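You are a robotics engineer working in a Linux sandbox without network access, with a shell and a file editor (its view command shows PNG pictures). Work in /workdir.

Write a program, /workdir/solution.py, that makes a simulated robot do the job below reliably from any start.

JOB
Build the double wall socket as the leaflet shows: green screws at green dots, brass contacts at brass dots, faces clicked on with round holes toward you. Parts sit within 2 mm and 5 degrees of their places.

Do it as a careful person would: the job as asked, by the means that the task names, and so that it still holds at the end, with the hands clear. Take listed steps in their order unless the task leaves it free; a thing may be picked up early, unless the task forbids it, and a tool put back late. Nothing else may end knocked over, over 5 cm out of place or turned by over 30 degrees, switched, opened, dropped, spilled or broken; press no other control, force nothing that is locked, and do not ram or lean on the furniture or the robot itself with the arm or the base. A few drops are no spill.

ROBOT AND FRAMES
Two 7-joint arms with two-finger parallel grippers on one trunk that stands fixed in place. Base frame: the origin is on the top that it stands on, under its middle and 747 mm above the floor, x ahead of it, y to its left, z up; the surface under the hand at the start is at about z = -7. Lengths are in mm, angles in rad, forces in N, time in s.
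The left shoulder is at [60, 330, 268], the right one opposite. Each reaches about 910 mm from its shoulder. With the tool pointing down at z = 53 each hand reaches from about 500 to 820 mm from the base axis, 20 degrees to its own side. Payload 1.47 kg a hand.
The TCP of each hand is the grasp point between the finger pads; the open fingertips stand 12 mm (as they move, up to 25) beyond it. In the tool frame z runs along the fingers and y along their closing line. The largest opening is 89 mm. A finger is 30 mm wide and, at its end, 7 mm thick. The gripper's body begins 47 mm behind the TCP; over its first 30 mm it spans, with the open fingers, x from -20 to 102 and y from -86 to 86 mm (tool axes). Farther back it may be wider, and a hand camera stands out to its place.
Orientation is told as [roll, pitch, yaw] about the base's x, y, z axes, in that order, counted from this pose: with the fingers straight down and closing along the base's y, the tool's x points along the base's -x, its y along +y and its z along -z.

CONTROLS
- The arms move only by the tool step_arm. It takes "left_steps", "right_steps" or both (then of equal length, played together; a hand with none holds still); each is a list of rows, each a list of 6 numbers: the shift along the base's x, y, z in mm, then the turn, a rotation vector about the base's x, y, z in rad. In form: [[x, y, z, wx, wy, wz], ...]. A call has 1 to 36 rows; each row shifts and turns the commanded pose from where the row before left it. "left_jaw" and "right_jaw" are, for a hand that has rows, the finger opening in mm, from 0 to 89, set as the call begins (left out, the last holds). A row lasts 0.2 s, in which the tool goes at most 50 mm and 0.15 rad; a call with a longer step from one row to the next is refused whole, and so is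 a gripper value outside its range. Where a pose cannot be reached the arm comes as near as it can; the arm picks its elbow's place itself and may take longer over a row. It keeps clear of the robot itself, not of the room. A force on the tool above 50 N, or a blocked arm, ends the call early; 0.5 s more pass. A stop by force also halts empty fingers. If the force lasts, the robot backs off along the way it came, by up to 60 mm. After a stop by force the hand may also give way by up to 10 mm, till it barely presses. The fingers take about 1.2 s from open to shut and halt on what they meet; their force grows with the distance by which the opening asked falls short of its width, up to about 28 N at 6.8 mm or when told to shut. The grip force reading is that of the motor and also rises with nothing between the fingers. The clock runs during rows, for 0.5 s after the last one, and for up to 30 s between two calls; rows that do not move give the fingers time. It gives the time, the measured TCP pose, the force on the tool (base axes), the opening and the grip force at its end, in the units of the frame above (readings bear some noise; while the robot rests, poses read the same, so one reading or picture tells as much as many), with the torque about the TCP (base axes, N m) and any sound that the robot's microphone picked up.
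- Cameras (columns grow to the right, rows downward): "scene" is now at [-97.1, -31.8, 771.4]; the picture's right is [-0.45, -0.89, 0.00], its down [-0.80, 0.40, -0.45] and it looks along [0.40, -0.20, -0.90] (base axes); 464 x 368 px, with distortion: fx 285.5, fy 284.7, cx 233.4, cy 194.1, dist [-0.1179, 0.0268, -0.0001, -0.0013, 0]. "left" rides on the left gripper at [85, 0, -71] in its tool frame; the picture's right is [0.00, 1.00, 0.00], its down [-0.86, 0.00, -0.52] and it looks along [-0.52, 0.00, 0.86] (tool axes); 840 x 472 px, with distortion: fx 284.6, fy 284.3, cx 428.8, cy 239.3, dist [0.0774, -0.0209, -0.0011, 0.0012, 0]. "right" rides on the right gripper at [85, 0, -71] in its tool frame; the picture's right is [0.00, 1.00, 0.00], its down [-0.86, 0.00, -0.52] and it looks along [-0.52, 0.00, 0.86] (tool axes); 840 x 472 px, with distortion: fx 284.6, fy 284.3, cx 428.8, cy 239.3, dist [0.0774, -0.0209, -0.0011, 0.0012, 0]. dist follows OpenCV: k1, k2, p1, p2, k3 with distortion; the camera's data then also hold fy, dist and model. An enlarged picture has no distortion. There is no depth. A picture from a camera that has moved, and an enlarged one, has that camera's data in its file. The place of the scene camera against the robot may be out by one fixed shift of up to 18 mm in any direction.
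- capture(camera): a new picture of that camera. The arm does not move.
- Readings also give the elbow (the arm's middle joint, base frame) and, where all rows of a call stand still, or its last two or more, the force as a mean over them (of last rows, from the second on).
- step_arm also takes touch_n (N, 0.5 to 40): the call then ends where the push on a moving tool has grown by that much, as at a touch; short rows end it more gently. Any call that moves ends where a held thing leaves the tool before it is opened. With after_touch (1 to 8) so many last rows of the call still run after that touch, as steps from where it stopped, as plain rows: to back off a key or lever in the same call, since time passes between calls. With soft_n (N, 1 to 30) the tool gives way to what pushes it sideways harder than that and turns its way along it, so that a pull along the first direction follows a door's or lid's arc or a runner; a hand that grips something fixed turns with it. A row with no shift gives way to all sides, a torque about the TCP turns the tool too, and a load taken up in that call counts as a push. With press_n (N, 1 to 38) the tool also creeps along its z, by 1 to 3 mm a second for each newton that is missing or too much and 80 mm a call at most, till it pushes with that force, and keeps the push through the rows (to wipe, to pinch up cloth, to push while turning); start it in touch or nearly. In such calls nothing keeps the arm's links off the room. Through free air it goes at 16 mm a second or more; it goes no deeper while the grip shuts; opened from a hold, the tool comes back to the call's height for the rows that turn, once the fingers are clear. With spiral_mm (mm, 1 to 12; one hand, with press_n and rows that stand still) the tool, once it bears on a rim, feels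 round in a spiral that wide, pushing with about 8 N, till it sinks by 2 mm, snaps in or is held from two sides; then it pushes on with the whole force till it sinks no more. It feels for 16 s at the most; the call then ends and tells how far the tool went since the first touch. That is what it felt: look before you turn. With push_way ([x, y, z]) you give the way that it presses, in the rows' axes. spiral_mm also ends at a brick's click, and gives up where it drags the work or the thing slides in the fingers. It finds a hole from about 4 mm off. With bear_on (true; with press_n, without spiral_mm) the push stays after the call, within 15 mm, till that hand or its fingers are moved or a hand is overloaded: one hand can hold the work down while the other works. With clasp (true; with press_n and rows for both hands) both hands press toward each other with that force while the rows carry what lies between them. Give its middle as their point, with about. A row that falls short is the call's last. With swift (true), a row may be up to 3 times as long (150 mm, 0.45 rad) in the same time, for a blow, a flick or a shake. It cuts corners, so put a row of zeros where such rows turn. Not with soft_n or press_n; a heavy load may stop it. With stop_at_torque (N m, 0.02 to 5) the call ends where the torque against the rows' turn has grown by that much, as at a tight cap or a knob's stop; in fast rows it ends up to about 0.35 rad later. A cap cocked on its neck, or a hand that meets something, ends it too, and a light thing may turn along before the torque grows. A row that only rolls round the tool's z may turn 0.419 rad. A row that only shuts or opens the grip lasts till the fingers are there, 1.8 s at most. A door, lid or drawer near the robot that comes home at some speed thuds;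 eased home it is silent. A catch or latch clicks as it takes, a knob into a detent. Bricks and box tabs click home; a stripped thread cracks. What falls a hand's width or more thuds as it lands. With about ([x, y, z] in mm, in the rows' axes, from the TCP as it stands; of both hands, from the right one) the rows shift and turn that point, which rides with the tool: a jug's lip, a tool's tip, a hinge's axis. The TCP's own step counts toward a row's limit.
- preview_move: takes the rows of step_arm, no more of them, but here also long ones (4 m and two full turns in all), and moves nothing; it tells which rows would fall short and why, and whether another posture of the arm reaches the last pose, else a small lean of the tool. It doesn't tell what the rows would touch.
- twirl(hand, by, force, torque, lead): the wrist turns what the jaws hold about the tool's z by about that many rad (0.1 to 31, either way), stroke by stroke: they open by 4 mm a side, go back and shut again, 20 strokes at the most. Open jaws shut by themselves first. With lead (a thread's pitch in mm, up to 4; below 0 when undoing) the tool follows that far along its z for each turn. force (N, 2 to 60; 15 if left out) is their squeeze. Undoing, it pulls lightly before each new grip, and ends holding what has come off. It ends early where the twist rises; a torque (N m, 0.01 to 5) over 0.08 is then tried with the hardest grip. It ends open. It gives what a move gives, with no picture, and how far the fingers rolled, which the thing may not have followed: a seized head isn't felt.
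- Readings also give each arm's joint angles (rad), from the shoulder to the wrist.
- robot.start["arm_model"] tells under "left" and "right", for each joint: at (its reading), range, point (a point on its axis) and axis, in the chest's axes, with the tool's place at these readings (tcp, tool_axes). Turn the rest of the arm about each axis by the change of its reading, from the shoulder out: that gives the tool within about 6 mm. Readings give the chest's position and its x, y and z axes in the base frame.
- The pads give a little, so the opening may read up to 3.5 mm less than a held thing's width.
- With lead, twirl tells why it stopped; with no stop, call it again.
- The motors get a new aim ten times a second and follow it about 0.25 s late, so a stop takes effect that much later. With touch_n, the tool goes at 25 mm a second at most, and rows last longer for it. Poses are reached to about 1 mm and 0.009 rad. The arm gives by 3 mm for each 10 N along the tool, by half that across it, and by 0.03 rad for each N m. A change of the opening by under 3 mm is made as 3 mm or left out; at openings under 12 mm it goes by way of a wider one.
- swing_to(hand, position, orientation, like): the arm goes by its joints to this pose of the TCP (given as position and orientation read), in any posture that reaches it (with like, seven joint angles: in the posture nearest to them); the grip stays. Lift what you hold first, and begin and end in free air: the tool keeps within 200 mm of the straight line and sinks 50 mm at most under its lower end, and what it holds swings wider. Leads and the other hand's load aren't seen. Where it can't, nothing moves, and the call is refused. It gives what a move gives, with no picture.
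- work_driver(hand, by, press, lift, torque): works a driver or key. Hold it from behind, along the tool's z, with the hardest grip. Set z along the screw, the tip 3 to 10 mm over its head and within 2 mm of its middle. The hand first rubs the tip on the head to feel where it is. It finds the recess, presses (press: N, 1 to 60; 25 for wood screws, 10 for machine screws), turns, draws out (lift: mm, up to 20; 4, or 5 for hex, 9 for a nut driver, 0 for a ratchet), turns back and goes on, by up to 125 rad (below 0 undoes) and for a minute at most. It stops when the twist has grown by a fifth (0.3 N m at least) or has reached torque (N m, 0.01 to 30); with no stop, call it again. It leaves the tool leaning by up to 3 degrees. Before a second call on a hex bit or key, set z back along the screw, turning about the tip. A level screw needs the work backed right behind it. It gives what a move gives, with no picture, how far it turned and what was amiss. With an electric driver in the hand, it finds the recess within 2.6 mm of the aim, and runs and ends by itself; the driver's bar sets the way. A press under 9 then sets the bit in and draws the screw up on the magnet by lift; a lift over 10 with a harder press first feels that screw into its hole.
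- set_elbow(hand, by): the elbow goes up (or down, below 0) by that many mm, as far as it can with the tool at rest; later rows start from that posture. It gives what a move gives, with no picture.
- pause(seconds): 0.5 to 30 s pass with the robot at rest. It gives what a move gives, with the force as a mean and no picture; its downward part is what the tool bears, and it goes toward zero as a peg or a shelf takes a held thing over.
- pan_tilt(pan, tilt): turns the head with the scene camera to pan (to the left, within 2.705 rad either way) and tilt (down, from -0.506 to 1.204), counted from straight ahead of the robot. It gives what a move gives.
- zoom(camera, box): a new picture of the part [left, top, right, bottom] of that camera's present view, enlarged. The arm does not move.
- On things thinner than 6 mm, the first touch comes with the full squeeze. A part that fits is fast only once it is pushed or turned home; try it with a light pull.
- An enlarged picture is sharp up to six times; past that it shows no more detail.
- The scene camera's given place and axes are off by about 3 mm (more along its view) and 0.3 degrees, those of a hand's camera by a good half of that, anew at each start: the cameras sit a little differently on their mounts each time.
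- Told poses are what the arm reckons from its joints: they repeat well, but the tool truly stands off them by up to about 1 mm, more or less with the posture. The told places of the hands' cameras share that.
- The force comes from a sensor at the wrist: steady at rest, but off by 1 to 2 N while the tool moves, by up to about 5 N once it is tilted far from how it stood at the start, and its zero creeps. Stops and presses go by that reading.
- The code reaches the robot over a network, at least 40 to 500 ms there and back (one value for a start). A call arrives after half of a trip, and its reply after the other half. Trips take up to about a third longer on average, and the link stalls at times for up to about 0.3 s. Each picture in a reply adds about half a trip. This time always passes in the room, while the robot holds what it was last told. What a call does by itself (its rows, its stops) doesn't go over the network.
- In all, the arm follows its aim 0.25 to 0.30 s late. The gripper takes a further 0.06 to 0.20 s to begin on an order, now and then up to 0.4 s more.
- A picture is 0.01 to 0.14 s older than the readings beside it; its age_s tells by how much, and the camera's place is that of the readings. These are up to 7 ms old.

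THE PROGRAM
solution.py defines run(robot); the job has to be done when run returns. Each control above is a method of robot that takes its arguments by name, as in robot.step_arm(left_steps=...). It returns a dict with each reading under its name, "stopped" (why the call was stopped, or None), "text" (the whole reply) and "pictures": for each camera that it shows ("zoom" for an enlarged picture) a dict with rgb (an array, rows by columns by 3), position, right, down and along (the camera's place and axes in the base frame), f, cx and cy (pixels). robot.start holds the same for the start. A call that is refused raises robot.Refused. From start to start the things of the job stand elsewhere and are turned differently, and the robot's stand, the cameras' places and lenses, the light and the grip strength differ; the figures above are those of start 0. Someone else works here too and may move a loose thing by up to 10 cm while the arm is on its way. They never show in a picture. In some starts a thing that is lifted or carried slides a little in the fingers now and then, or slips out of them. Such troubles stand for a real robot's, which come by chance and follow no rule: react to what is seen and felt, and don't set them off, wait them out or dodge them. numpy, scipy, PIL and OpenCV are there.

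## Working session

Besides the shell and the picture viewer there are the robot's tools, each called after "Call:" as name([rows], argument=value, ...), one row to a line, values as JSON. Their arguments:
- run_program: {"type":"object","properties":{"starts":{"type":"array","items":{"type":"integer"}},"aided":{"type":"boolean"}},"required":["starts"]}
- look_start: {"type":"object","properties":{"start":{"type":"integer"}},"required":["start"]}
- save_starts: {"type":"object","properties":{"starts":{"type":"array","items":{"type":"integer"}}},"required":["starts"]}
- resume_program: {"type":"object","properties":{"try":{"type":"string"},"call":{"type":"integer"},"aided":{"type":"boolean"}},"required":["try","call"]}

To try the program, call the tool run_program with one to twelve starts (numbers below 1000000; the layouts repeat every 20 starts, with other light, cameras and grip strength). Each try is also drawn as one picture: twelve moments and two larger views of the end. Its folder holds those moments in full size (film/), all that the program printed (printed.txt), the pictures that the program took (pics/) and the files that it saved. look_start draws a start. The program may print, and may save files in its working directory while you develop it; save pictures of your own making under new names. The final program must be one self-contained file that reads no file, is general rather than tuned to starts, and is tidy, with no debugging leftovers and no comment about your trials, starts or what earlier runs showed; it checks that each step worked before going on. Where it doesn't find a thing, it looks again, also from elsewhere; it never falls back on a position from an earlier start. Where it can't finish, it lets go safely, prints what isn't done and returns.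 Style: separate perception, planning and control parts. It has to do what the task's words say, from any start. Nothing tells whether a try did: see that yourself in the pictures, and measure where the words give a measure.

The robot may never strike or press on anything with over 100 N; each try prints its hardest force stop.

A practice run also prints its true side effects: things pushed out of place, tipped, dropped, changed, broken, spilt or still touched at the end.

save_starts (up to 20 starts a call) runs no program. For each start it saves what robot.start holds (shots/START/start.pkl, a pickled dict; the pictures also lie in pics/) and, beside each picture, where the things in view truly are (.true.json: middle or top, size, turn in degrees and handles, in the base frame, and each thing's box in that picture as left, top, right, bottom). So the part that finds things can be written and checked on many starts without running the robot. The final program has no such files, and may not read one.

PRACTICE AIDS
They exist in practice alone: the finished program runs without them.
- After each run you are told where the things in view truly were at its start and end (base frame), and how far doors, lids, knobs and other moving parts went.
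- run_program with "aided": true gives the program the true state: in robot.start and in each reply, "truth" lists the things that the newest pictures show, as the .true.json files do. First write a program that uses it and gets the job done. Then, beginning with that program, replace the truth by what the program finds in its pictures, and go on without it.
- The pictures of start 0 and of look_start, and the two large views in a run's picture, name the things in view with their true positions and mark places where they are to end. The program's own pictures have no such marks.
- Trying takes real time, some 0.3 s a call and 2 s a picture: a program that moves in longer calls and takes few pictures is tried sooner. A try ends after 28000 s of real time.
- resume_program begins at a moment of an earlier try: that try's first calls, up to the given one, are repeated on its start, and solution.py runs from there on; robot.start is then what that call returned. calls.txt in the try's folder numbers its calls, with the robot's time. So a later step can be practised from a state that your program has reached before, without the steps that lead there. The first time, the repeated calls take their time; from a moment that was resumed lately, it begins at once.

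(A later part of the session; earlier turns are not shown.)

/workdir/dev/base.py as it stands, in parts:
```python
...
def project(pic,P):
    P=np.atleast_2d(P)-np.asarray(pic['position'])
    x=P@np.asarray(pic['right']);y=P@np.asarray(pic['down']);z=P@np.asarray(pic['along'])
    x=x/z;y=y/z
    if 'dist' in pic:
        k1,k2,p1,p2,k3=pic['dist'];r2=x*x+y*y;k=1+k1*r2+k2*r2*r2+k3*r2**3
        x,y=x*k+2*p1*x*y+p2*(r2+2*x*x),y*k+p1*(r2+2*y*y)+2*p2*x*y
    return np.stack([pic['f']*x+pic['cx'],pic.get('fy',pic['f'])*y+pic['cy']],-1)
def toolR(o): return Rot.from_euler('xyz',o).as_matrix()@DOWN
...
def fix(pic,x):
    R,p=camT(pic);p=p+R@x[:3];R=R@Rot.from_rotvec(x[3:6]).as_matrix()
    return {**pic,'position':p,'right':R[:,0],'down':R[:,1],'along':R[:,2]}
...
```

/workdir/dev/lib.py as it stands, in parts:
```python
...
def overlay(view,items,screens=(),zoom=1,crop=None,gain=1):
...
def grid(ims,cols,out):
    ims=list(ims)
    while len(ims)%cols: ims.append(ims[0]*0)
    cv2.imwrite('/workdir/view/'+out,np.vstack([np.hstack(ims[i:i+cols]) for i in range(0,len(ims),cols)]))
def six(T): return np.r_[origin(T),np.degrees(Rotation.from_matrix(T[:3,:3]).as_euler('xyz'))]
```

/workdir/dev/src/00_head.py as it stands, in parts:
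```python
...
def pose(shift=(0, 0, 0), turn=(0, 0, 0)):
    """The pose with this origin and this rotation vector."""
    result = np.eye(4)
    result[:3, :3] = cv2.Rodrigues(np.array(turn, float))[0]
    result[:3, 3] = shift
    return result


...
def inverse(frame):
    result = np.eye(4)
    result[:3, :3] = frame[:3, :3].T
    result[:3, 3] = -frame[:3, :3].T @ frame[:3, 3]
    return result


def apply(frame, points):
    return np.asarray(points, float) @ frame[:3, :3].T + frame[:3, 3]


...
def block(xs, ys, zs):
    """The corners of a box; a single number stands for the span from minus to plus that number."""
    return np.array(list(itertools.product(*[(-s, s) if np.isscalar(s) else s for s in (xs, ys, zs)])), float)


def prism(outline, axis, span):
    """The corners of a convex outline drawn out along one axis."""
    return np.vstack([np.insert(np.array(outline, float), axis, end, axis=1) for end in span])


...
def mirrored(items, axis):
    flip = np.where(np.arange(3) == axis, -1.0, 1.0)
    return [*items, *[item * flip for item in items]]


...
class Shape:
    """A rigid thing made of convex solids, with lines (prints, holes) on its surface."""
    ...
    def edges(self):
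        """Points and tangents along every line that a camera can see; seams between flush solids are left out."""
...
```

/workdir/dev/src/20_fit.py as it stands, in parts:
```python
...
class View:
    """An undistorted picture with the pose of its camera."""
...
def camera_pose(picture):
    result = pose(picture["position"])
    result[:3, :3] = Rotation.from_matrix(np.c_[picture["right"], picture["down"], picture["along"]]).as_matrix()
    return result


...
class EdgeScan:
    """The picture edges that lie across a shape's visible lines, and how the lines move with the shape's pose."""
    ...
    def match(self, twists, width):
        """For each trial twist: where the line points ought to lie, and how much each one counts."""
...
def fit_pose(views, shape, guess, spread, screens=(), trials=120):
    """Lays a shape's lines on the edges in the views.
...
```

```bash
cd /workdir && sed -e 's/ q \[[^]]*\]//' runs/011_start8/log.txt | cut -c1-330
```

```text
left -> [280.   44.7  62.6] at [280.1, 45.2, 61.8] [0.0, 0.0, -0.122] F [-0.1, -0.1, -0.1] open 34.0 27.5 None []
left -> [280.   44.7  46.6] at [280.3, 45.1, 50.3] [0.0, 0.0, -0.122] F [0.0, -0.2, 0.9] open 34.0 27.9 stopped in row 26 (left hand): the force on the tool changed by as much as was asked; the commanded pose now lies on the row's line, as far along as the tool got []
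[('socket back', [281.0, 46.0, 16.0], [8.0, 24.0], 0), ('tinned contact', [280.0, 40.0, 21.0], [12.0, 30.0], 0), ('socket bracket', [281.0, 46.0, 17.0], [7.0, 27.0], 180), ('socket face', [281.0, 46.0, 32.0], [22.0, 41.0], 0)]
left -> [280.3  45.1  50.3] at [280.3, 45.1, 50.2] [0.0, 0.0, -0.122] F [-0.1, -0.1, 0.2] open 42.0 0.1 None []
[('socket back', [281.0, 46.0, 16.0], [8.0, 24.0], 0), ('tinned contact', [280.0, 40.0, 21.0], [12.0, 30.0], 0), ('socket bracket', [281.0, 46.0, 17.0], [7.0, 27.0], 180), ('socket face', [281.0, 46.0, 32.0], [22.0, 41.0], 0)]
left -> [280.   44.7  80. ] at [279.6, 45.4, 80.0] [-0.002, -0.002, -0.122] F [-0.1, -0.1, 0.0] open 42.0 0.1 None []
left -> [280.   44.7  80. ] at [279.6, 45.3, 79.9] [0.0, -0.002, -0.122] F [0.0, -0.1, 0.0] open 14.0 0.1 None []
left -> [280.   44.7  55. ] at [279.8, 44.2, 66.2] [0.0, -0.002, -0.122] F [0.0, -0.2, 0.8] open 14.0 0.1 stopped in row 16 (left hand): the force on the tool changed by as much as was asked; the commanded pose now lies on the row's line, as far along as the tool got []
[('socket back', [281.0, 46.0, 16.0], [8.0, 24.0], 0), ('tinned contact', [280.0, 40.0, 21.0], [12.0, 30.0], 0), ('socket bracket', [281.0, 46.0, 17.0], [7.0, 27.0], 180), ('socket face', [281.0, 45.0, 32.0], [22.0, 41.0], 0)]
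left -> [279.8  44.2  66.2] at [280.2, 44.1, 66.1] [-0.002, -0.002, -0.124] F [-1.1, 0.1, 4.9] open 14.0 0.2 None []
 , tilt: [-0.031, 1.185] ['left_mean force', 'right_mean force']
[('socket back', [281.0, 46.0, 16.0], [8.0, 24.0], 0), ('tinned contact', [280.0, 40.0, 21.0], [12.0, 30.0], 0), ('socket bracket', [281.0, 46.0, 17.0], [7.0, 27.0], 180), ('socket face', [281.0, 45.0, 31.0], [22.0, 41.0], 0)]
left -> [280.2  44.1  66.1] at [280.1, 43.7, 66.0] [-0.002, -0.002, -0.122] F [-1.3, 2.3, 11.6] open 14.0 0.1 None []
 , tilt: [-0.031, 1.185] ['left_mean force', 'right_mean force']
[('socket back', [281.0, 45.0, 16.0], [8.0, 24.0], 0), ('tinned contact', [281.0, 40.0, 21.0], [12.0, 30.0], 0), ('socket bracket', [281.0, 45.0, 17.0], [6.0, 27.0], 180), ('socket face', [282.0, 45.0, 31.0], [22.0, 41.0], 0)]
left -> [280.1  43.7  66. ] at [280.2, 43.4, 65.9] [-0.002, -0.002, -0.122] F [-1.8, 3.1, 14.1] open 14.4 0.6 None []
 , tilt: [-0.031, 1.185] ['left_mean force', 'right_mean force']
[('socket back', [281.0, 45.0, 16.0], [8.0, 24.0], 0), ('tinned contact', [281.0, 40.0, 21.0], [12.0, 30.0], 0), ('socket bracket', [281.0, 45.0, 17.0], [6.0, 27.0], 180), ('socket face', [282.0, 45.0, 31.0], [22.0, 40.0], 0)]
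left -> [280.2  43.4  65.9] at [280.4, 42.8, 65.6] [0.0, -0.002, -0.122] F [-2.8, 4.4, 17.3] open 14.8 1.4 None []
 , tilt: [-0.031, 1.185] ['left_mean force', 'right_mean force']
[('socket back', [281.0, 45.0, 16.0], [8.0, 24.0], 0), ('tinned contact', [281.0, 39.0, 21.0], [12.0, 30.0], 0), ('socket bracket', [281.0, 45.0, 17.0], [6.0, 27.0], 180), ('socket face', [282.0, 44.0, 31.0], [22.0, 40.0], 0)]
left -> [280.4  42.8  65.6] at [280.6, 42.9, 64.7] [0.0, -0.002, -0.122] F [-4.0, 5.4, 21.8] open 14.8 1.9 None ['heard: snap']
 , tilt: [-0.031, 1.185]
heard: snap ['left_mean force', 'right_mean force', 'heard']
[('socket back', [282.0, 44.0, 16.0], [8.0, 24.0], 0), ('tinned contact', [281.0, 39.0, 21.0], [12.0, 30.0], 0), ('socket bracket', [281.0, 45.0, 17.0], [6.0, 27.0], 180), ('socket face', [282.0, 44.0, 30.0], [21.0, 39.0], 0)]
left -> [280.6  42.9  64.7] at [281.0, 41.8, 64.4] [-0.002, -0.004, -0.127] F [-5.7, 3.4, 24.4] open 16.4 4.7 None []
 , tilt: [-0.031, 1.185] ['left_mean force', 'right_mean force']
[('socket back', [282.0, 44.0, 16.0], [8.0, 24.0], 0), ('tinned contact', [282.0, 39.0, 21.0], [12.0, 30.0], 0), ('socket bracket', [282.0, 45.0, 17.0], [6.0, 27.0], 180), ('socket face', [282.0, 44.0, 30.0], [21.0, 39.0], 0)]
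left -> [281.   41.8  64.4] at [281.8, 43.4, 65.0] [0.0, -0.002, -0.124] F [-0.3, 0.3, 2.0] open 14.0 0.0 stopped in row 2 (left hand): the held thing left the tool; the commanded pose is now the measured one []
 , tilt: [-0.031, 1.185]
stopped in row 2 (left hand): the held thing left the tool; the commanded pose is now the measured one ['left_mean force', 'right_mean force', 'stopped in row 2 (left hand)']
[('socket back', [282.0, 45.0, 16.0], [8.0, 24.0], 0), ('tinned contact', [281.0, 39.0, 21.0], [12.0, 30.0], 0), ('socket bracket', [282.0, 45.0, 17.0], [6.0, 27.0], 180), ('socket face', [282.0, 45.0, 30.0], [21.0, 40.0], 0)]
left -> [281.8  43.4  65. ] at [282.3, 40.6, 64.5] [0.0, 0.0, -0.127] F [-8.3, 5.1, 31.2] open 13.6 0.7 None []
 , tilt: [-0.031, 1.185] ['left_mean force', 'right_mean force']
[('socket back', [283.0, 44.0, 16.0], [8.0, 24.0], 0), ('tinned contact', [282.0, 39.0, 21.0], [12.0, 30.0], 0), ('socket bracket', [282.0, 45.0, 17.0], [6.0, 27.0], 180), ('socket face', [283.0, 44.0, 30.0], [21.0, 39.0], 0)]
left -> [282.3  40.6  64.5] at [282.3, 40.2, 64.4] [0.003, 0.0, -0.126] F [-10.4, 7.8, 37.2] open 14.0 2.2 None []
 , tilt: [-0.031, 1.185] ['left_mean force', 'right_mean force']
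[('socket back', [283.0, 44.0, 16.0], [8.0, 24.0], 0), ('tinned contact', [282.0, 39.0, 21.0], [12.0, 30.0], 0), ('socket bracket', [282.0, 45.0, 17.0], [6.0, 27.0], 180), ('socket face', [283.0, 44.0, 30.0], [21.0, 39.0], 0)]
left -> [280.   44.7  80. ] at [279.6, 47.8, 65.2] [-0.002, 0.0, -0.127] F [0.0, -0.9, 1.2] open 13.2 0.3 None []
left -> [280.   44.7  80. ] at [279.5, 48.1, 65.0] [-0.002, 0.0, -0.127] F [-0.1, -0.3, 0.0] open 69.2 0.1 None []
[('socket back', [282.0, 46.0, 16.0], [8.0, 24.0], 0), ('tinned contact', [281.0, 40.0, 21.0], [12.0, 30.0], 0), ('socket bracket', [282.0, 45.0, 17.0], [7.0, 27.0], 180), ('socket face', [282.0, 46.0, 30.0], [21.0, 40.0], 0)]
```

```bash
cd /workdir && python3 - <<'E'
import pickle,cv2,numpy as np
D=pickle.load(open('runs/011_start8/asm.pkl','rb'))
ims=[]
for d in D:
    im=cv2.resize(d['pic']['rgb'][::-1,::-1,::-1],(640,360),interpolation=cv2.INTER_AREA).copy()
    cv2.putText(im,d['name'],(3,12),0,.45,(0,255,255),1);ims.append(im)
ims.append(ims[0]*0)
cv2.imwrite('view/a.png',np.vstack([np.hstack(ims[i:i+3]) for i in range(0,len(ims),3)]))
E
```

```text
(no output)
```

View /workdir/view/a.png

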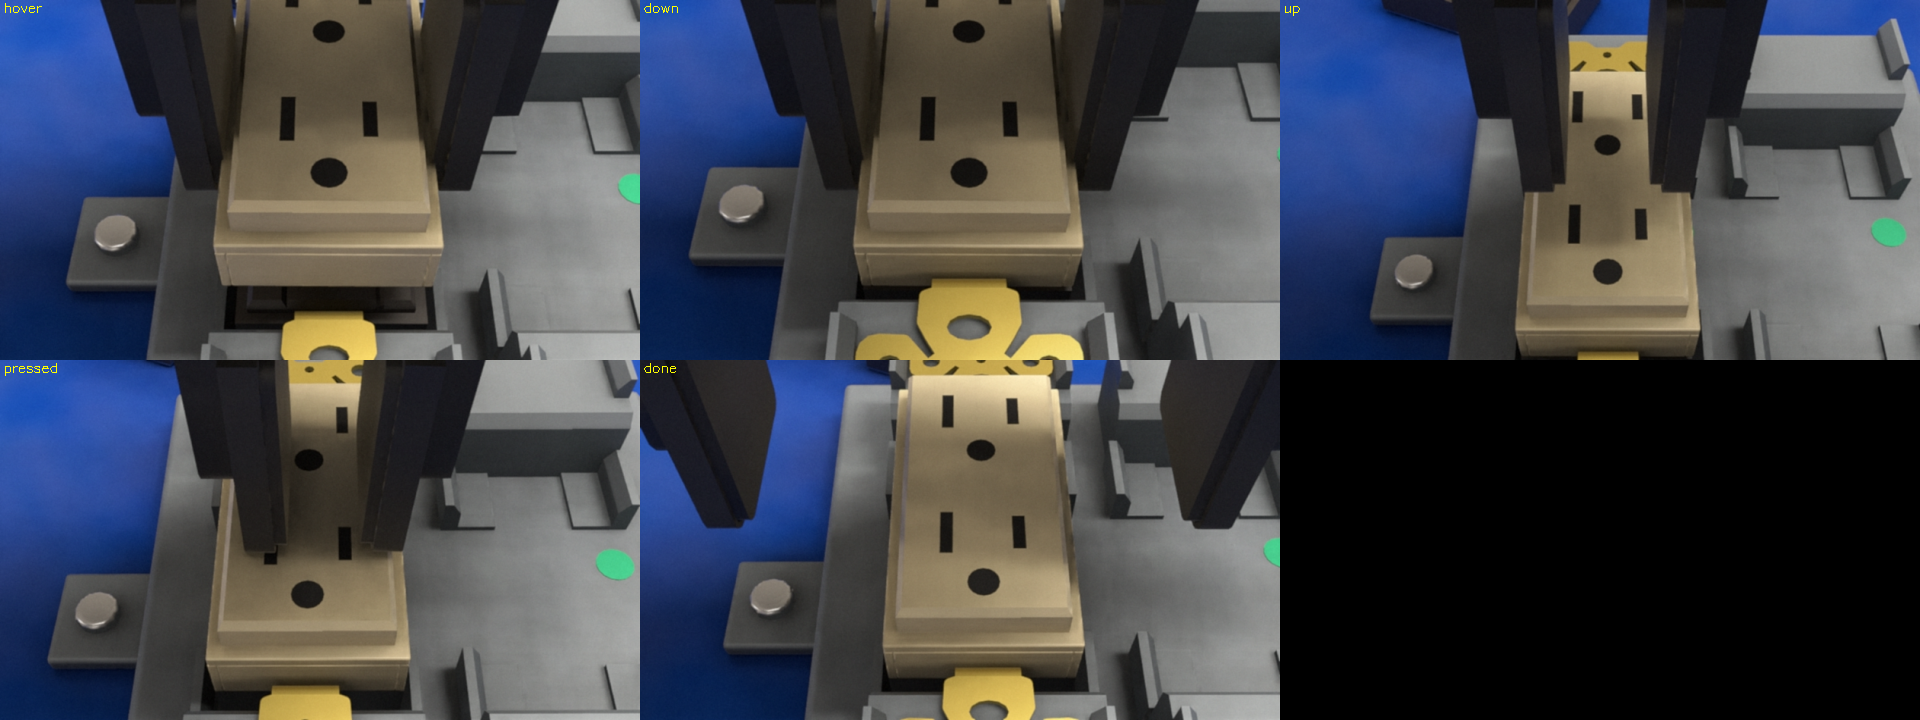

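```bash
cd /workdir
python3 - <<'E'
import pickle,cv2,numpy as np
D=pickle.load(open('runs/010_start8/asm.pkl','rb'))
ims=[]
for d in D[:4]:
    im=(255*(d['pic']['rgb'][::-1,::-1,::-1]/255.)**.55).astype(np.uint8).copy();ims.append(im[:470]);print(im.shape,d['open'])
cv2.imwrite('view/a.png',np.vstack([np.hstack(ims[i:i+2]) for i in range(0,len(ims),2)]))
M=pickle.load(open('dev/metro_fixed.pkl','rb'))
import collections;print(collections.Counter((d['name'],d.get('hand')) for d in M))
for s in (28,48):
    M=pickle.load(open(f'runs/008_start{s}/metro8b.pkl','rb'));print(collections.Counter((d['name'],d.get('hand')) for d in M),M[0].keys())
E
```

```text
(475, 840, 3) 88.8
(475, 840, 3) 60.0
(475, 840, 3) 34.0
(475, 840, 3) 10.0
Counter({('jigsmall', 'left'): 21, ('jig', 'left'): 17, ('jaw', None): 9, ('tray', 'right'): 9, ('face', 'left'): 8, ('back2', 'left'): 8, ('jigT', 'left'): 8, ('jigT', 'right'): 8, ('br', 'left'): 7, ('jig', 'right'): 7, ('back', 'left'): 5, ('plate', 'right'): 5})
Counter({('jigT', 'left'): 8, ('jigT', 'right'): 8, ('jig', 'left'): 3, ('face', 'left'): 2, ('br', 'left'): 2, ('back2', 'left'): 2, ('tray', 'right'): 2}) dict_keys(['hand', 'name', 'pic', 'p', 'o', 'q', 'open'])
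Counter({('jigT', 'left'): 8, ('jigT', 'right'): 8, ('jig', 'left'): 3, ('face', 'left'): 2, ('br', 'left'): 2, ('back2', 'left'): 2, ('tray', 'right'): 2}) dict_keys(['hand', 'name', 'pic', 'p', 'o', 'q', 'open'])
```

View /workdir/view/a.png

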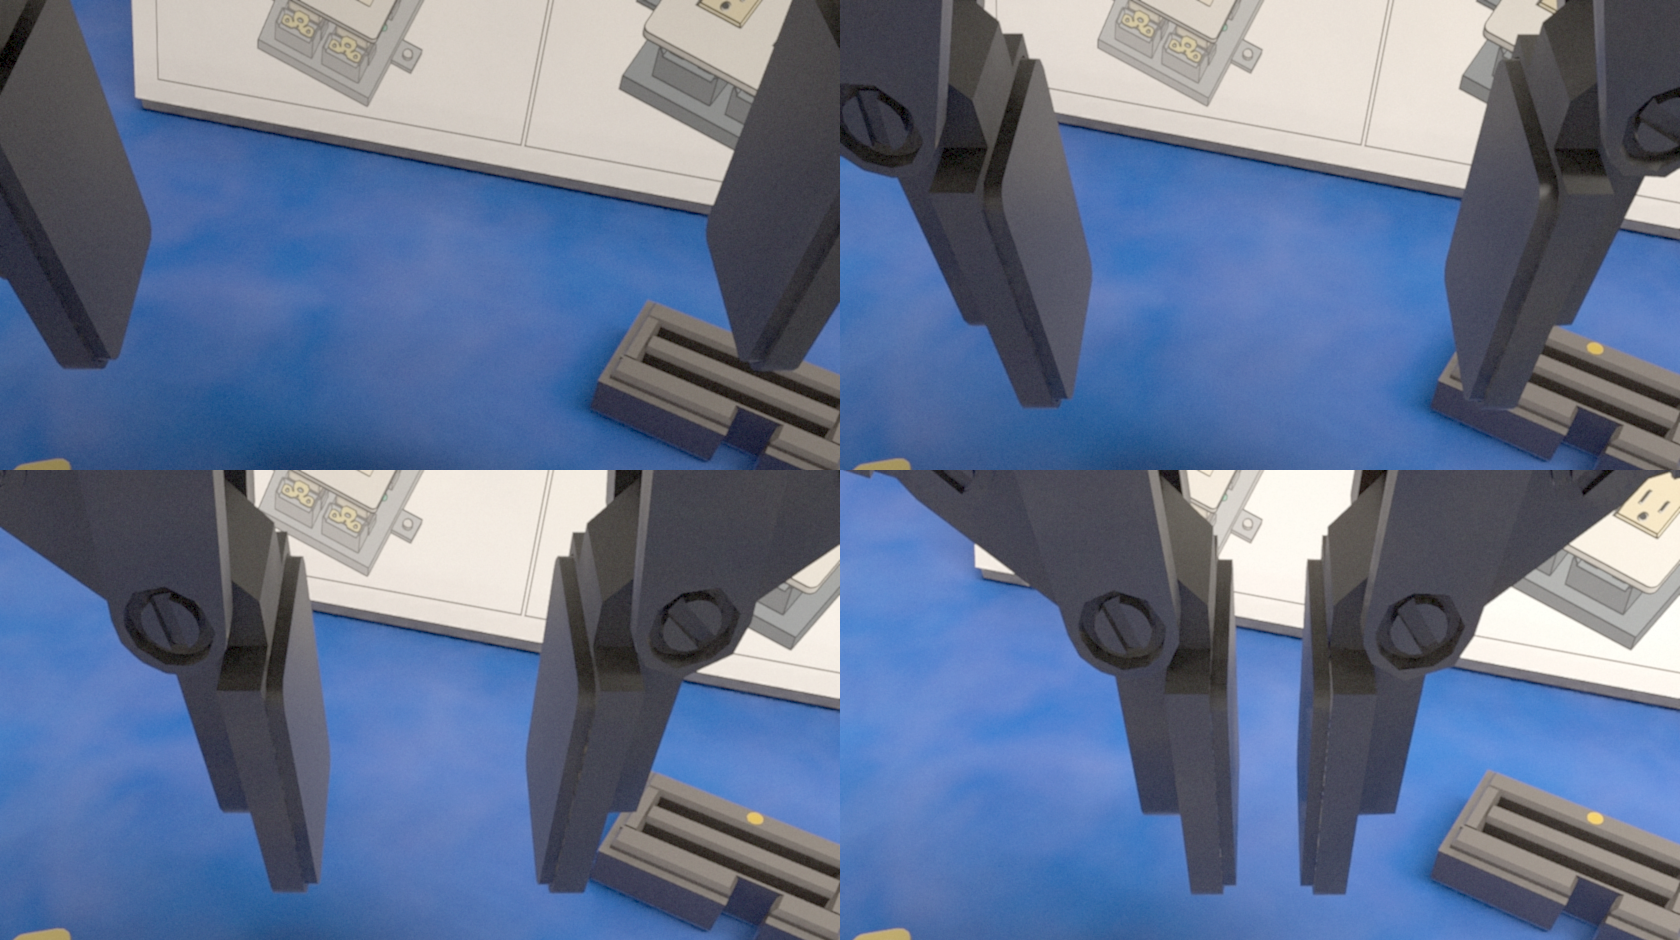

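View /workdir/runs/010_start8/film.png

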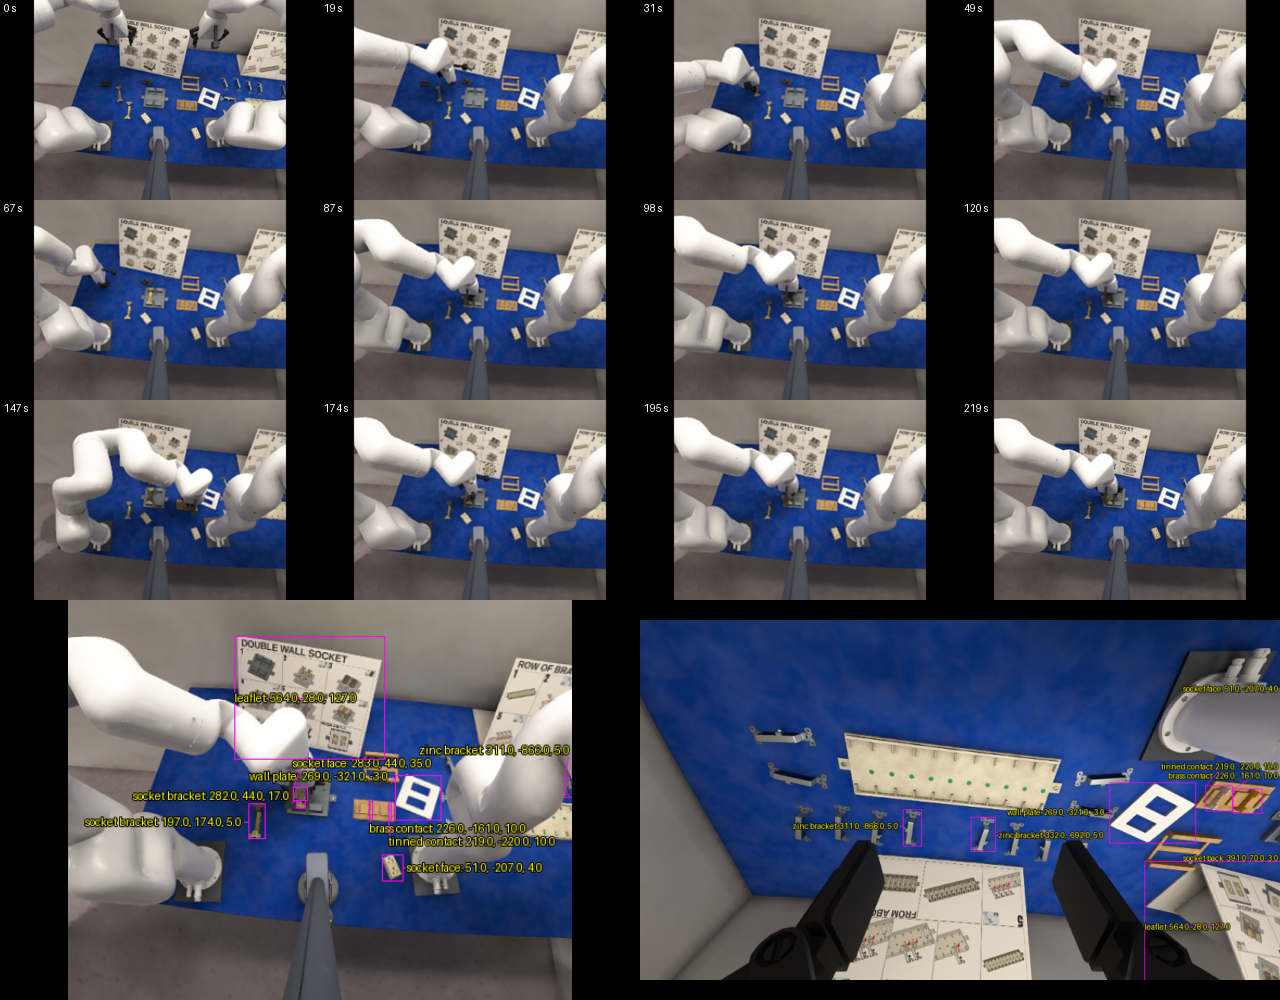

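```bash
cd /workdir/dev && cat > fing.py <<'E'
from dims import *
from base import fix,toolR
def tip(o): return -29.7+np.sqrt(55**2-(o/2-8.93)**2)
def rr(hx,z0,z1,r):
    k=r*.293
    return [(s*x,z) for s in(1,-1) for x,z in [(hx-r,z0),(hx-k,z0+k),(hx,z0+r),(hx,z1-r),(hx-k,z1-k),(hx-r,z1)]]
def fingers(p,o):
    s=[prism(rr(p.pw,-p.pl,-p.pi,p.pr),1,(p.y0,p.y1)),prism(rr(p.bw,-p.bl,0,p.br),1,(p.y1,p.y2)),block(p.sw,(p.y2,p.y3),(-45,-p.sz))]
    return Shape(mirrored([a+[0,o/2,tip(o)] for a in s],1),spacing=1.2)
P=dict(pw=14.8,pl=36,pi=1.2,pr=2,y0=.2,y1=2.4,bw=14.8,bl=36,br=2,y2=7.3,sw=7.5,y3=13,sz=13)
x=np.array([0.629,-0.957,-1.804,0.002,0,-0.001])
D=[d for f in('009','010') for d in pickle.load(open(f'../runs/{f}_start8/asm.pkl','rb')) if d['name']=='fing' or 'above' in d['name']]
G=[]
for d in D:
    T=np.eye(4);T[:3,:3]=toolR(d['o']);T[:3,3]=d['p']
    cam=inverse(T)@camera_pose(fix(d['pic'],x));G.append([View(d['pic'],cam),d['open']])
print(six(G[0][0].camera),np.std([six(g[0].camera) for g in G],0))
keys=list(P);P0=dict(P);X=np.eye(4)
for it,wid in enumerate([.8,.6,.4,.3,.2,.15,.13,.13]):
    n=len(keys);A=np.diag(np.r_[np.ones(n)*1.,[1,1,1,1e6,1e6,1e6]]);b=A@np.r_[[P0[k]-P[k] for k in keys],np.zeros(6)];sup=[]
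    for v,o in G:
        sh=fingers(NS(**P),o);pts=sh.edges[0];dP=[]
        for k in keys:
            q=fingers(NS(**{**P,k:P[k]+.004}),o).edges[0];dd,i=cKDTree(q).query(pts);dP.append(np.where(dd[:,None]<.02,(q[i]-pts)/.004,0))
        sc=EdgeScan(v,sh,X,(),3,5000);aim,w=[a[0] for a in sc.match(np.zeros((1,6)),wid)];sup.append(w.mean())
        J=np.c_[np.stack([((v.project(apply(X,(pts+.01*d)[sc.chosen]))-sc.pixels)*sc.normals).sum(1)/.01 for d in dP],1),sc.jacobian]
        A+=J.T@(w[:,None]*J);b+=J.T@(w*aim)
    d=np.linalg.solve(A,b)
    for k,e in zip(keys,d):P[k]+=e
    X=X@pose(d[n:n+3],d[n+3:])
    if it in(3,7):print({k:round(float(v),2) for k,v in P.items()},six(X),np.array(sup))
for v,o in G:
    f=fit_pose([v],fingers(NS(**P),o),pose([2,-1,2]),[2,2,2,.003,.003,.003]);print(o,six(f.pose),round(f.support,2))
grid([overlay(G[i][0],[(fingers(NS(**P),G[i][1]),X)],gain=2.5)[:470] for i in (1,3)],2,'b.png')
E
time python3 fing.py
```

```text
[ 86.41   1.13 -71.52 -30.97  -0.06  89.94] [0.18 0.16 0.26 0.05 0.03 0.03]
{'pw': 14.74, 'pl': 38.21, 'pi': 1.07, 'pr': 2.9, 'y0': -0.03, 'y1': 2.09, 'bw': 15.3, 'bl': 38.18, 'br': 2.39, 'y2': 7.14, 'sw': 7.15, 'y3': 14.11, 'sz': 10.65} [0.07 0.17 0.17 0.05 0.05 0.12] [0.68 0.52 0.59 0.59 0.69 0.63 0.66 0.67 0.66 0.67 0.53 0.56 0.57 0.43 0.59 0.47 0.57 0.69]
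{'pw': 14.7, 'pl': 38.04, 'pi': 0.84, 'pr': 2.93, 'y0': -0.01, 'y1': 2.1, 'bw': 15.45, 'bl': 38.12, 'br': 2.26, 'y2': 7.1, 'sw': 7.51, 'y3': 14.01, 'sz': 10.8} [-0.06  0.17  0.06  0.08  0.12  0.12] [0.56 0.36 0.47 0.43 0.59 0.36 0.48 0.53 0.45 0.5  0.41 0.46 0.42 0.15 0.41 0.24 0.32 0.4 ]
88.8 [0.09 0.1  0.07 0.02 0.04 0.06] 0.67
60.0 [0.05 0.11 0.36 0.06 0.01 0.07] 0.54
34.0 [ 0.05  0.11  0.26  0.05 -0.03  0.09] 0.57
10.0 [-0.3   0.1   0.69  0.05 -0.02  0.06] 0.55
22.0 [-0.14  0.24  0.19  0.07 -0.02  0.02] 0.7
46.0 [ 0.46  0.16 -0.11  0.03 -0.02  0.04] 0.7
16.4 [-0.04  0.06 -0.08  0.06 -0.01  0.08] 0.68
15.9 [ 0.4   0.23 -0.36  0.11 -0.03  0.06] 0.67
46.4 [-0.43  0.13  0.24  0.08 -0.04  0.05] 0.68
88.8 [-0.14  0.21 -0.16  0.03  0.04  0.05] 0.68
60.0 [-0.28  0.22 -0.07  0.07  0.    0.06] 0.53
34.0 [-0.27  0.22 -0.07  0.06 -0.03  0.08] 0.56
10.0 [-0.62  0.21  0.44  0.05 -0.02  0.06] 0.55
22.0 [-0.6  -0.21  0.61  0.04 -0.02 -0.01] 0.75
46.0 [ 0.29  0.32 -0.25  0.12 -0.03  0.06] 0.64
15.9 [ 0.72  0.43  0.12  0.03 -0.02  0.1 ] 0.66
16.4 [ 0.14  0.36 -0.01  0.02  0.01  0.06] 0.66
45.6 [-0.06  0.02 -0.17  0.08 -0.03  0.08] 0.72
real	0m16.058s
user	0m16.456s
sys	0m0.308s
```

View /workdir/view/sc0.png

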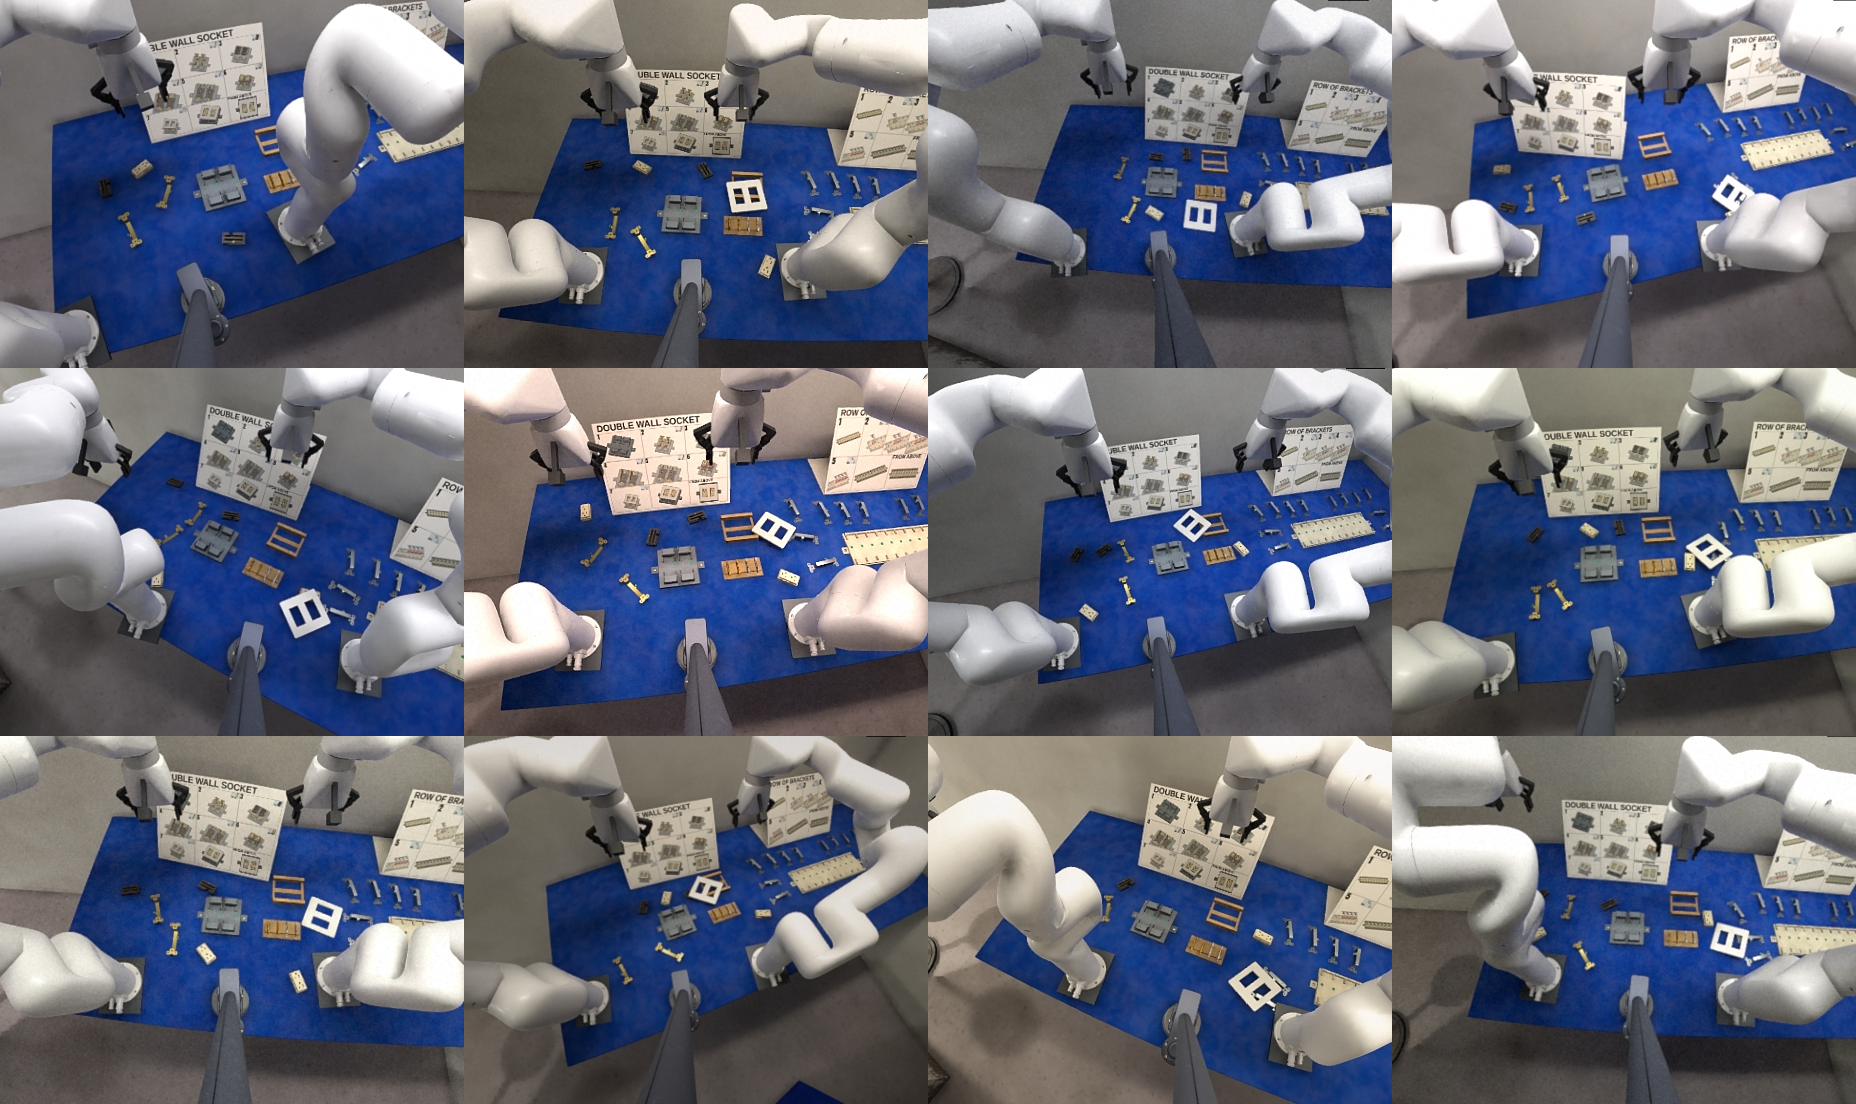

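View /workdir/view/sc1.png

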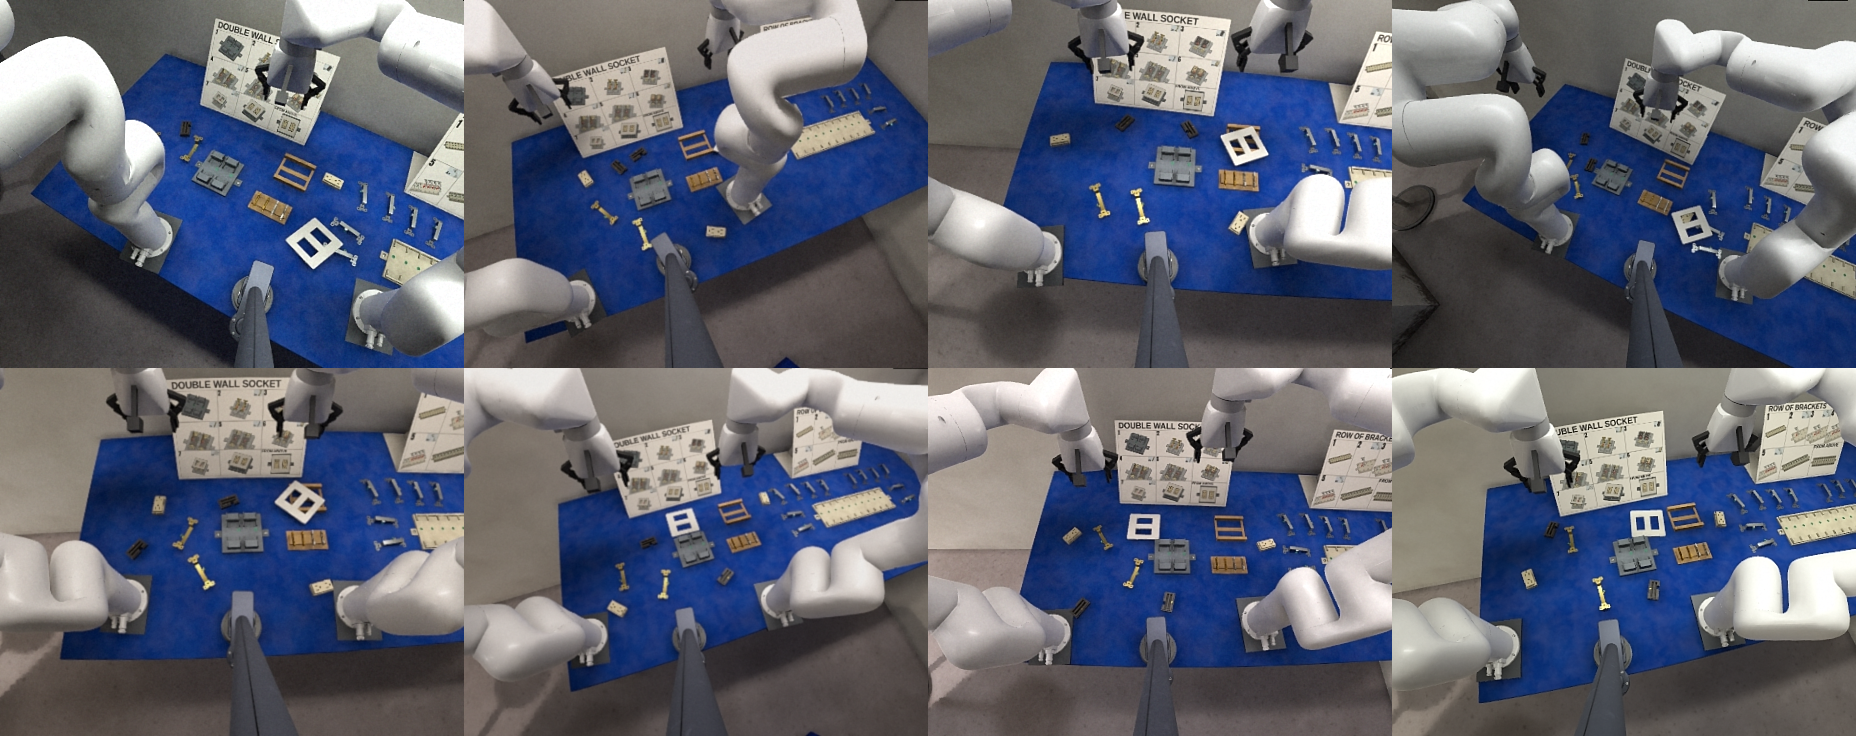

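```bash
cd /workdir && python3 - <<'E'
import json,pickle,glob,numpy as np,collections
for s in range(20):
    st=pickle.load(open(f'shots/{s}/start.pkl','rb'))
    th={}
    for f in glob.glob(f'shots/{s}/pics/*.true.json'):
        for t in json.load(open(f))['things']:
            th[(t['name'],tuple(t.get('centre',t.get('top',[]))))]=t
    out=[]
    for (n,c),t in sorted(th.items()):
        if n in('zinc bracket',):continue
        if n=='leaflet': out.append(f"LF{tuple(map(int,c[:2]))}{t['yaw']:.0f}");continue
        d=[np.hypot(c[0]-60,c[1]-330),np.hypot(c[0]-60,c[1]+330),np.hypot(c[0],c[1])]
        if min(d)<215 and 'tinned' not in n: out.append(f"{n.split()[-1]}{tuple(map(int,c[:2]))}{t['yaw']:.0f} {'LRM'[np.argmin(d)]}{min(d):.0f}")
    print(s,np.round(st['left_position']).astype(int),np.round(st['right_position']).astype(int),'; '.join(out))
m=st['arm_model']['left'];print({k:np.round(v,2).tolist() for k,v in m.items()})
m=st['arm_model']['right'];print({k:np.round(v,2).tolist() for k,v in m.items() if k in('at','point')})
print([t for t in th.values() if t['name']=='leaflet'])
E
```

```text
0 [386 -62 313] [  68 -731  351] contact(211, -359)-10 R154; contact(217, -330)-10 R157; LF(588, -275)-101; back(112, -144)61 M182; face(158, -493)157 R190
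1 [362 149 332] [ 444 -128  254] LF(589, 15)-95; bracket(154, 151)34 L202; bracket(219, 255)178 L176; face(70, -225)151 R105
2 [490  96 305] [ 448 -354  273] LF(588, -214)-102; bracket(194, 91)-29 M214; face(172, 5)51 M172; face(186, -365)-32 R131; plate(144, -171)74 R180
3 [390 249 298] [ 374 -116  332] LF(522, 183)-97; back(161, 117)-73 M199; back(208, 402)-105 L165; bracket(239, 324)-168 L179; face(141, -402)-156 R108; plate(229, -414)49 R189
4 [352 472 276] [499   8 278] LF(642, 113)-101; face(169, 335)-163 L109; plate(164, -145)125 R212
5 [383 260 301] [ 379 -101  336] LF(596, 67)-86; bracket(199, 177)43 L207; face(210, -299)-119 R153
6 [378 103 348] [ 453 -381  306] LF(653, -69)-86; face(149, 231)-133 L133
7 [385  75 330] [ 421 -329  303] LF(616, -102)-100; bracket(220, 190)173 L213; face(252, -336)-20 R192
8 [432 166 298] [ 404 -226  306] LF(564, 28)-107; bracket(197, 174)-3 L208; face(51, -207)-163 R123; face(148, 71)-144 M164; plate(269, -321)154 R209
9 [384  77 344] [ 523 -345  265] LF(623, -47)-85; bracket(140, 207)-158 L147; bracket(176, 26)52 M178; face(263, -383)-100 R210
10 [187 710 349] [462  28 296] LF(595, 104)-95; plate(171, -188)-130 R180
11 [470 427 352] [387 -62 295] LF(588, 136)-89; bracket(146, 201)39 L155; face(206, 395)131 L160; plate(269, -320)-107 R209
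12 [187 710 311] [457  74 262] LF(658, 175)-98
13 [520  75 268] [ 436 -470  252] LF(577, -127)-104; bracket(132, 43)-9 M139; face(2, -169)-129 M169; plate(248, -421)-59 R209
14 [457  75 275] [ 377 -269  330] contact(241, -256)-10 R196; contact(246, -226)-10 R213; LF(627, -49)-103; bracket(176, 39)9 M180; face(102, -244)-41 R96
15 [415 489 308] [459  57 250] LF(622, 49)-107; bracket(244, 313)31 L185
16 [409 216 304] [ 444 -131  262] LF(596, 18)-87; back(222, 324)-37 L162; bracket(152, 119)32 M193; face(117, -229)107 R116
17 [366 139 351] [ 408 -219  289] LF(656, -31)-82; back(187, -169)131 R205; bracket(199, 53)-14 M206; face(142, 228)52 L131
18 [436 157 266] [ 458 -190  303] LF(638, -101)-96; back(143, 244)140 L120; back(144, -42)165 M150
19 [379 100 301] [ 408 -344  298] LF(632, -64)-83; back(177, -152)-17 R213; bracket(186, 13)8 M186Traceback (most recent call last):
  File "<stdin>", line 15, in <module>
    return _wrapfunc(a, 'round', decimals=decimals, out=out)
    return _wrapit(obj, method, *args, **kwds)
    result = getattr(arr, method)(*args, **kwds)
numpy._core._exceptions._UFuncOutputCastingError: Cannot cast ufunc 'multiply' output from dtype('float64') to dtype('bool') with casting rule 'same_kind'
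```

```bash
cd /workdir && python3 - <<'E'
import pickle,numpy as np
st=pickle.load(open(f'shots/0/start.pkl','rb'))
print(st['arm_model']['left'])
print({k:v for k,v in st['pictures']['scene'].items() if k!='rgb'})
E
cd dev; python3 - <<'E'
from lib import *
D=pickle.load(open('metro_fixed.pkl','rb'))
ims=[d['pic']['rgb'][::-1,::-1,::-1] for d in D if d['name']=='tray'][:4]
ims=[cv2.resize(i,(840,472)) for i in ims]
grid(ims,2,'a.png')
E
cat rect.py
```

```text
{'at': [0.84614, 0.10594, 0.03299, 1.66923, -0.00384, 1.36624, -2.26282], 'range': [[-3.05433, 3.05433], [-2.02458, 2.05949], [-3.05433, 3.05433], [-0.05236, 3.15905], [-3.05433, 3.05433], [-1.65806, 3.10669], [-3.05433, 3.05433]], 'point': [[60.0, 330.0, 0.0], [60.0, 330.0, 0.0], [80.5, 306.8, 291.4], [113.8, 266.6, 285.8], [337.9, -3.8, 292.2], [337.9, -3.8, 292.2], [386.3, -62.3, 195.3]], 'axis': [[0.0, 0.0, -1.0], [0.7487, 0.6629, 0.0], [-0.0701, 0.0792, -0.9944], [0.77, 0.638, -0.0035], [-0.6242, 0.7545, 0.2029], [0.7705, 0.6374, 0.0003], [-0.0004, 0.0, 1.0]], 'slides': [False, False, False, False, False, False, False], 'tcp': [386.4, -62.3, 45.5], 'tool_axes': [[-1.0, 0.0009, -0.0004], [0.0009, 1.0, 0.0], [0.0004, 0.0, -1.0]]}
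{'position': array([-97.1, -31.8, 771.4]), 'right': array([-0.4518, -0.8921,  0.    ]), 'down': array([-0.7985,  0.4044, -0.446 ]), 'along': array([ 0.3979, -0.2015, -0.895 ]), 'f': 285.5, 'cx': 233.4, 'cy': 194.1, 'fy': 284.7, 'dist': array([-1.179e-01,  2.680e-02, -1.000e-04, -1.300e-03,  0.000e+00]), 'model': 'radial', 'age_s': 0.043}
from base import *
def rect(pic,c,yaw,z,xr,yr,s=8,grid=5,gain=1):
    xs=np.arange(xr[0],xr[1],1/s);ys=np.arange(yr[1],yr[0],-1/s);X,Y=np.meshgrid(xs,ys)
    R=Rot.from_euler('z',yaw).as_matrix();P=np.stack([X,Y,0*X+z],-1).reshape(-1,3)@R.T+c
    uv=project(pic,P).reshape(*X.shape,2).astype(np.float32)
    im=cv2.remap(pic['rgb'],uv[...,0],uv[...,1],cv2.INTER_CUBIC)[...,::-1];im=np.clip(im*float(gain),0,255).astype(np.uint8);o=im.copy()
    for x in range(-200,200,grid):
        u=int(round((x-xr[0])*s));v=int(round((yr[1]-x)*s))
        cv2.line(o,(u,0),(u,9999),(255,255,255),1);cv2.line(o,(0,v),(9999,v),(255,255,255),1)
    im=cv2.addWeighted(im,.8,o,.2,0)
    for x in range(-200,200,grid):
        u=int(round((x-xr[0])*s));v=int(round((yr[1]-x)*s))
        cv2.putText(im,str(x),(u-8,10),0,.35,(0,255,255));cv2.putText(im,str(x),(0,v+4),0,.35,(0,255,255))
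    return im
```

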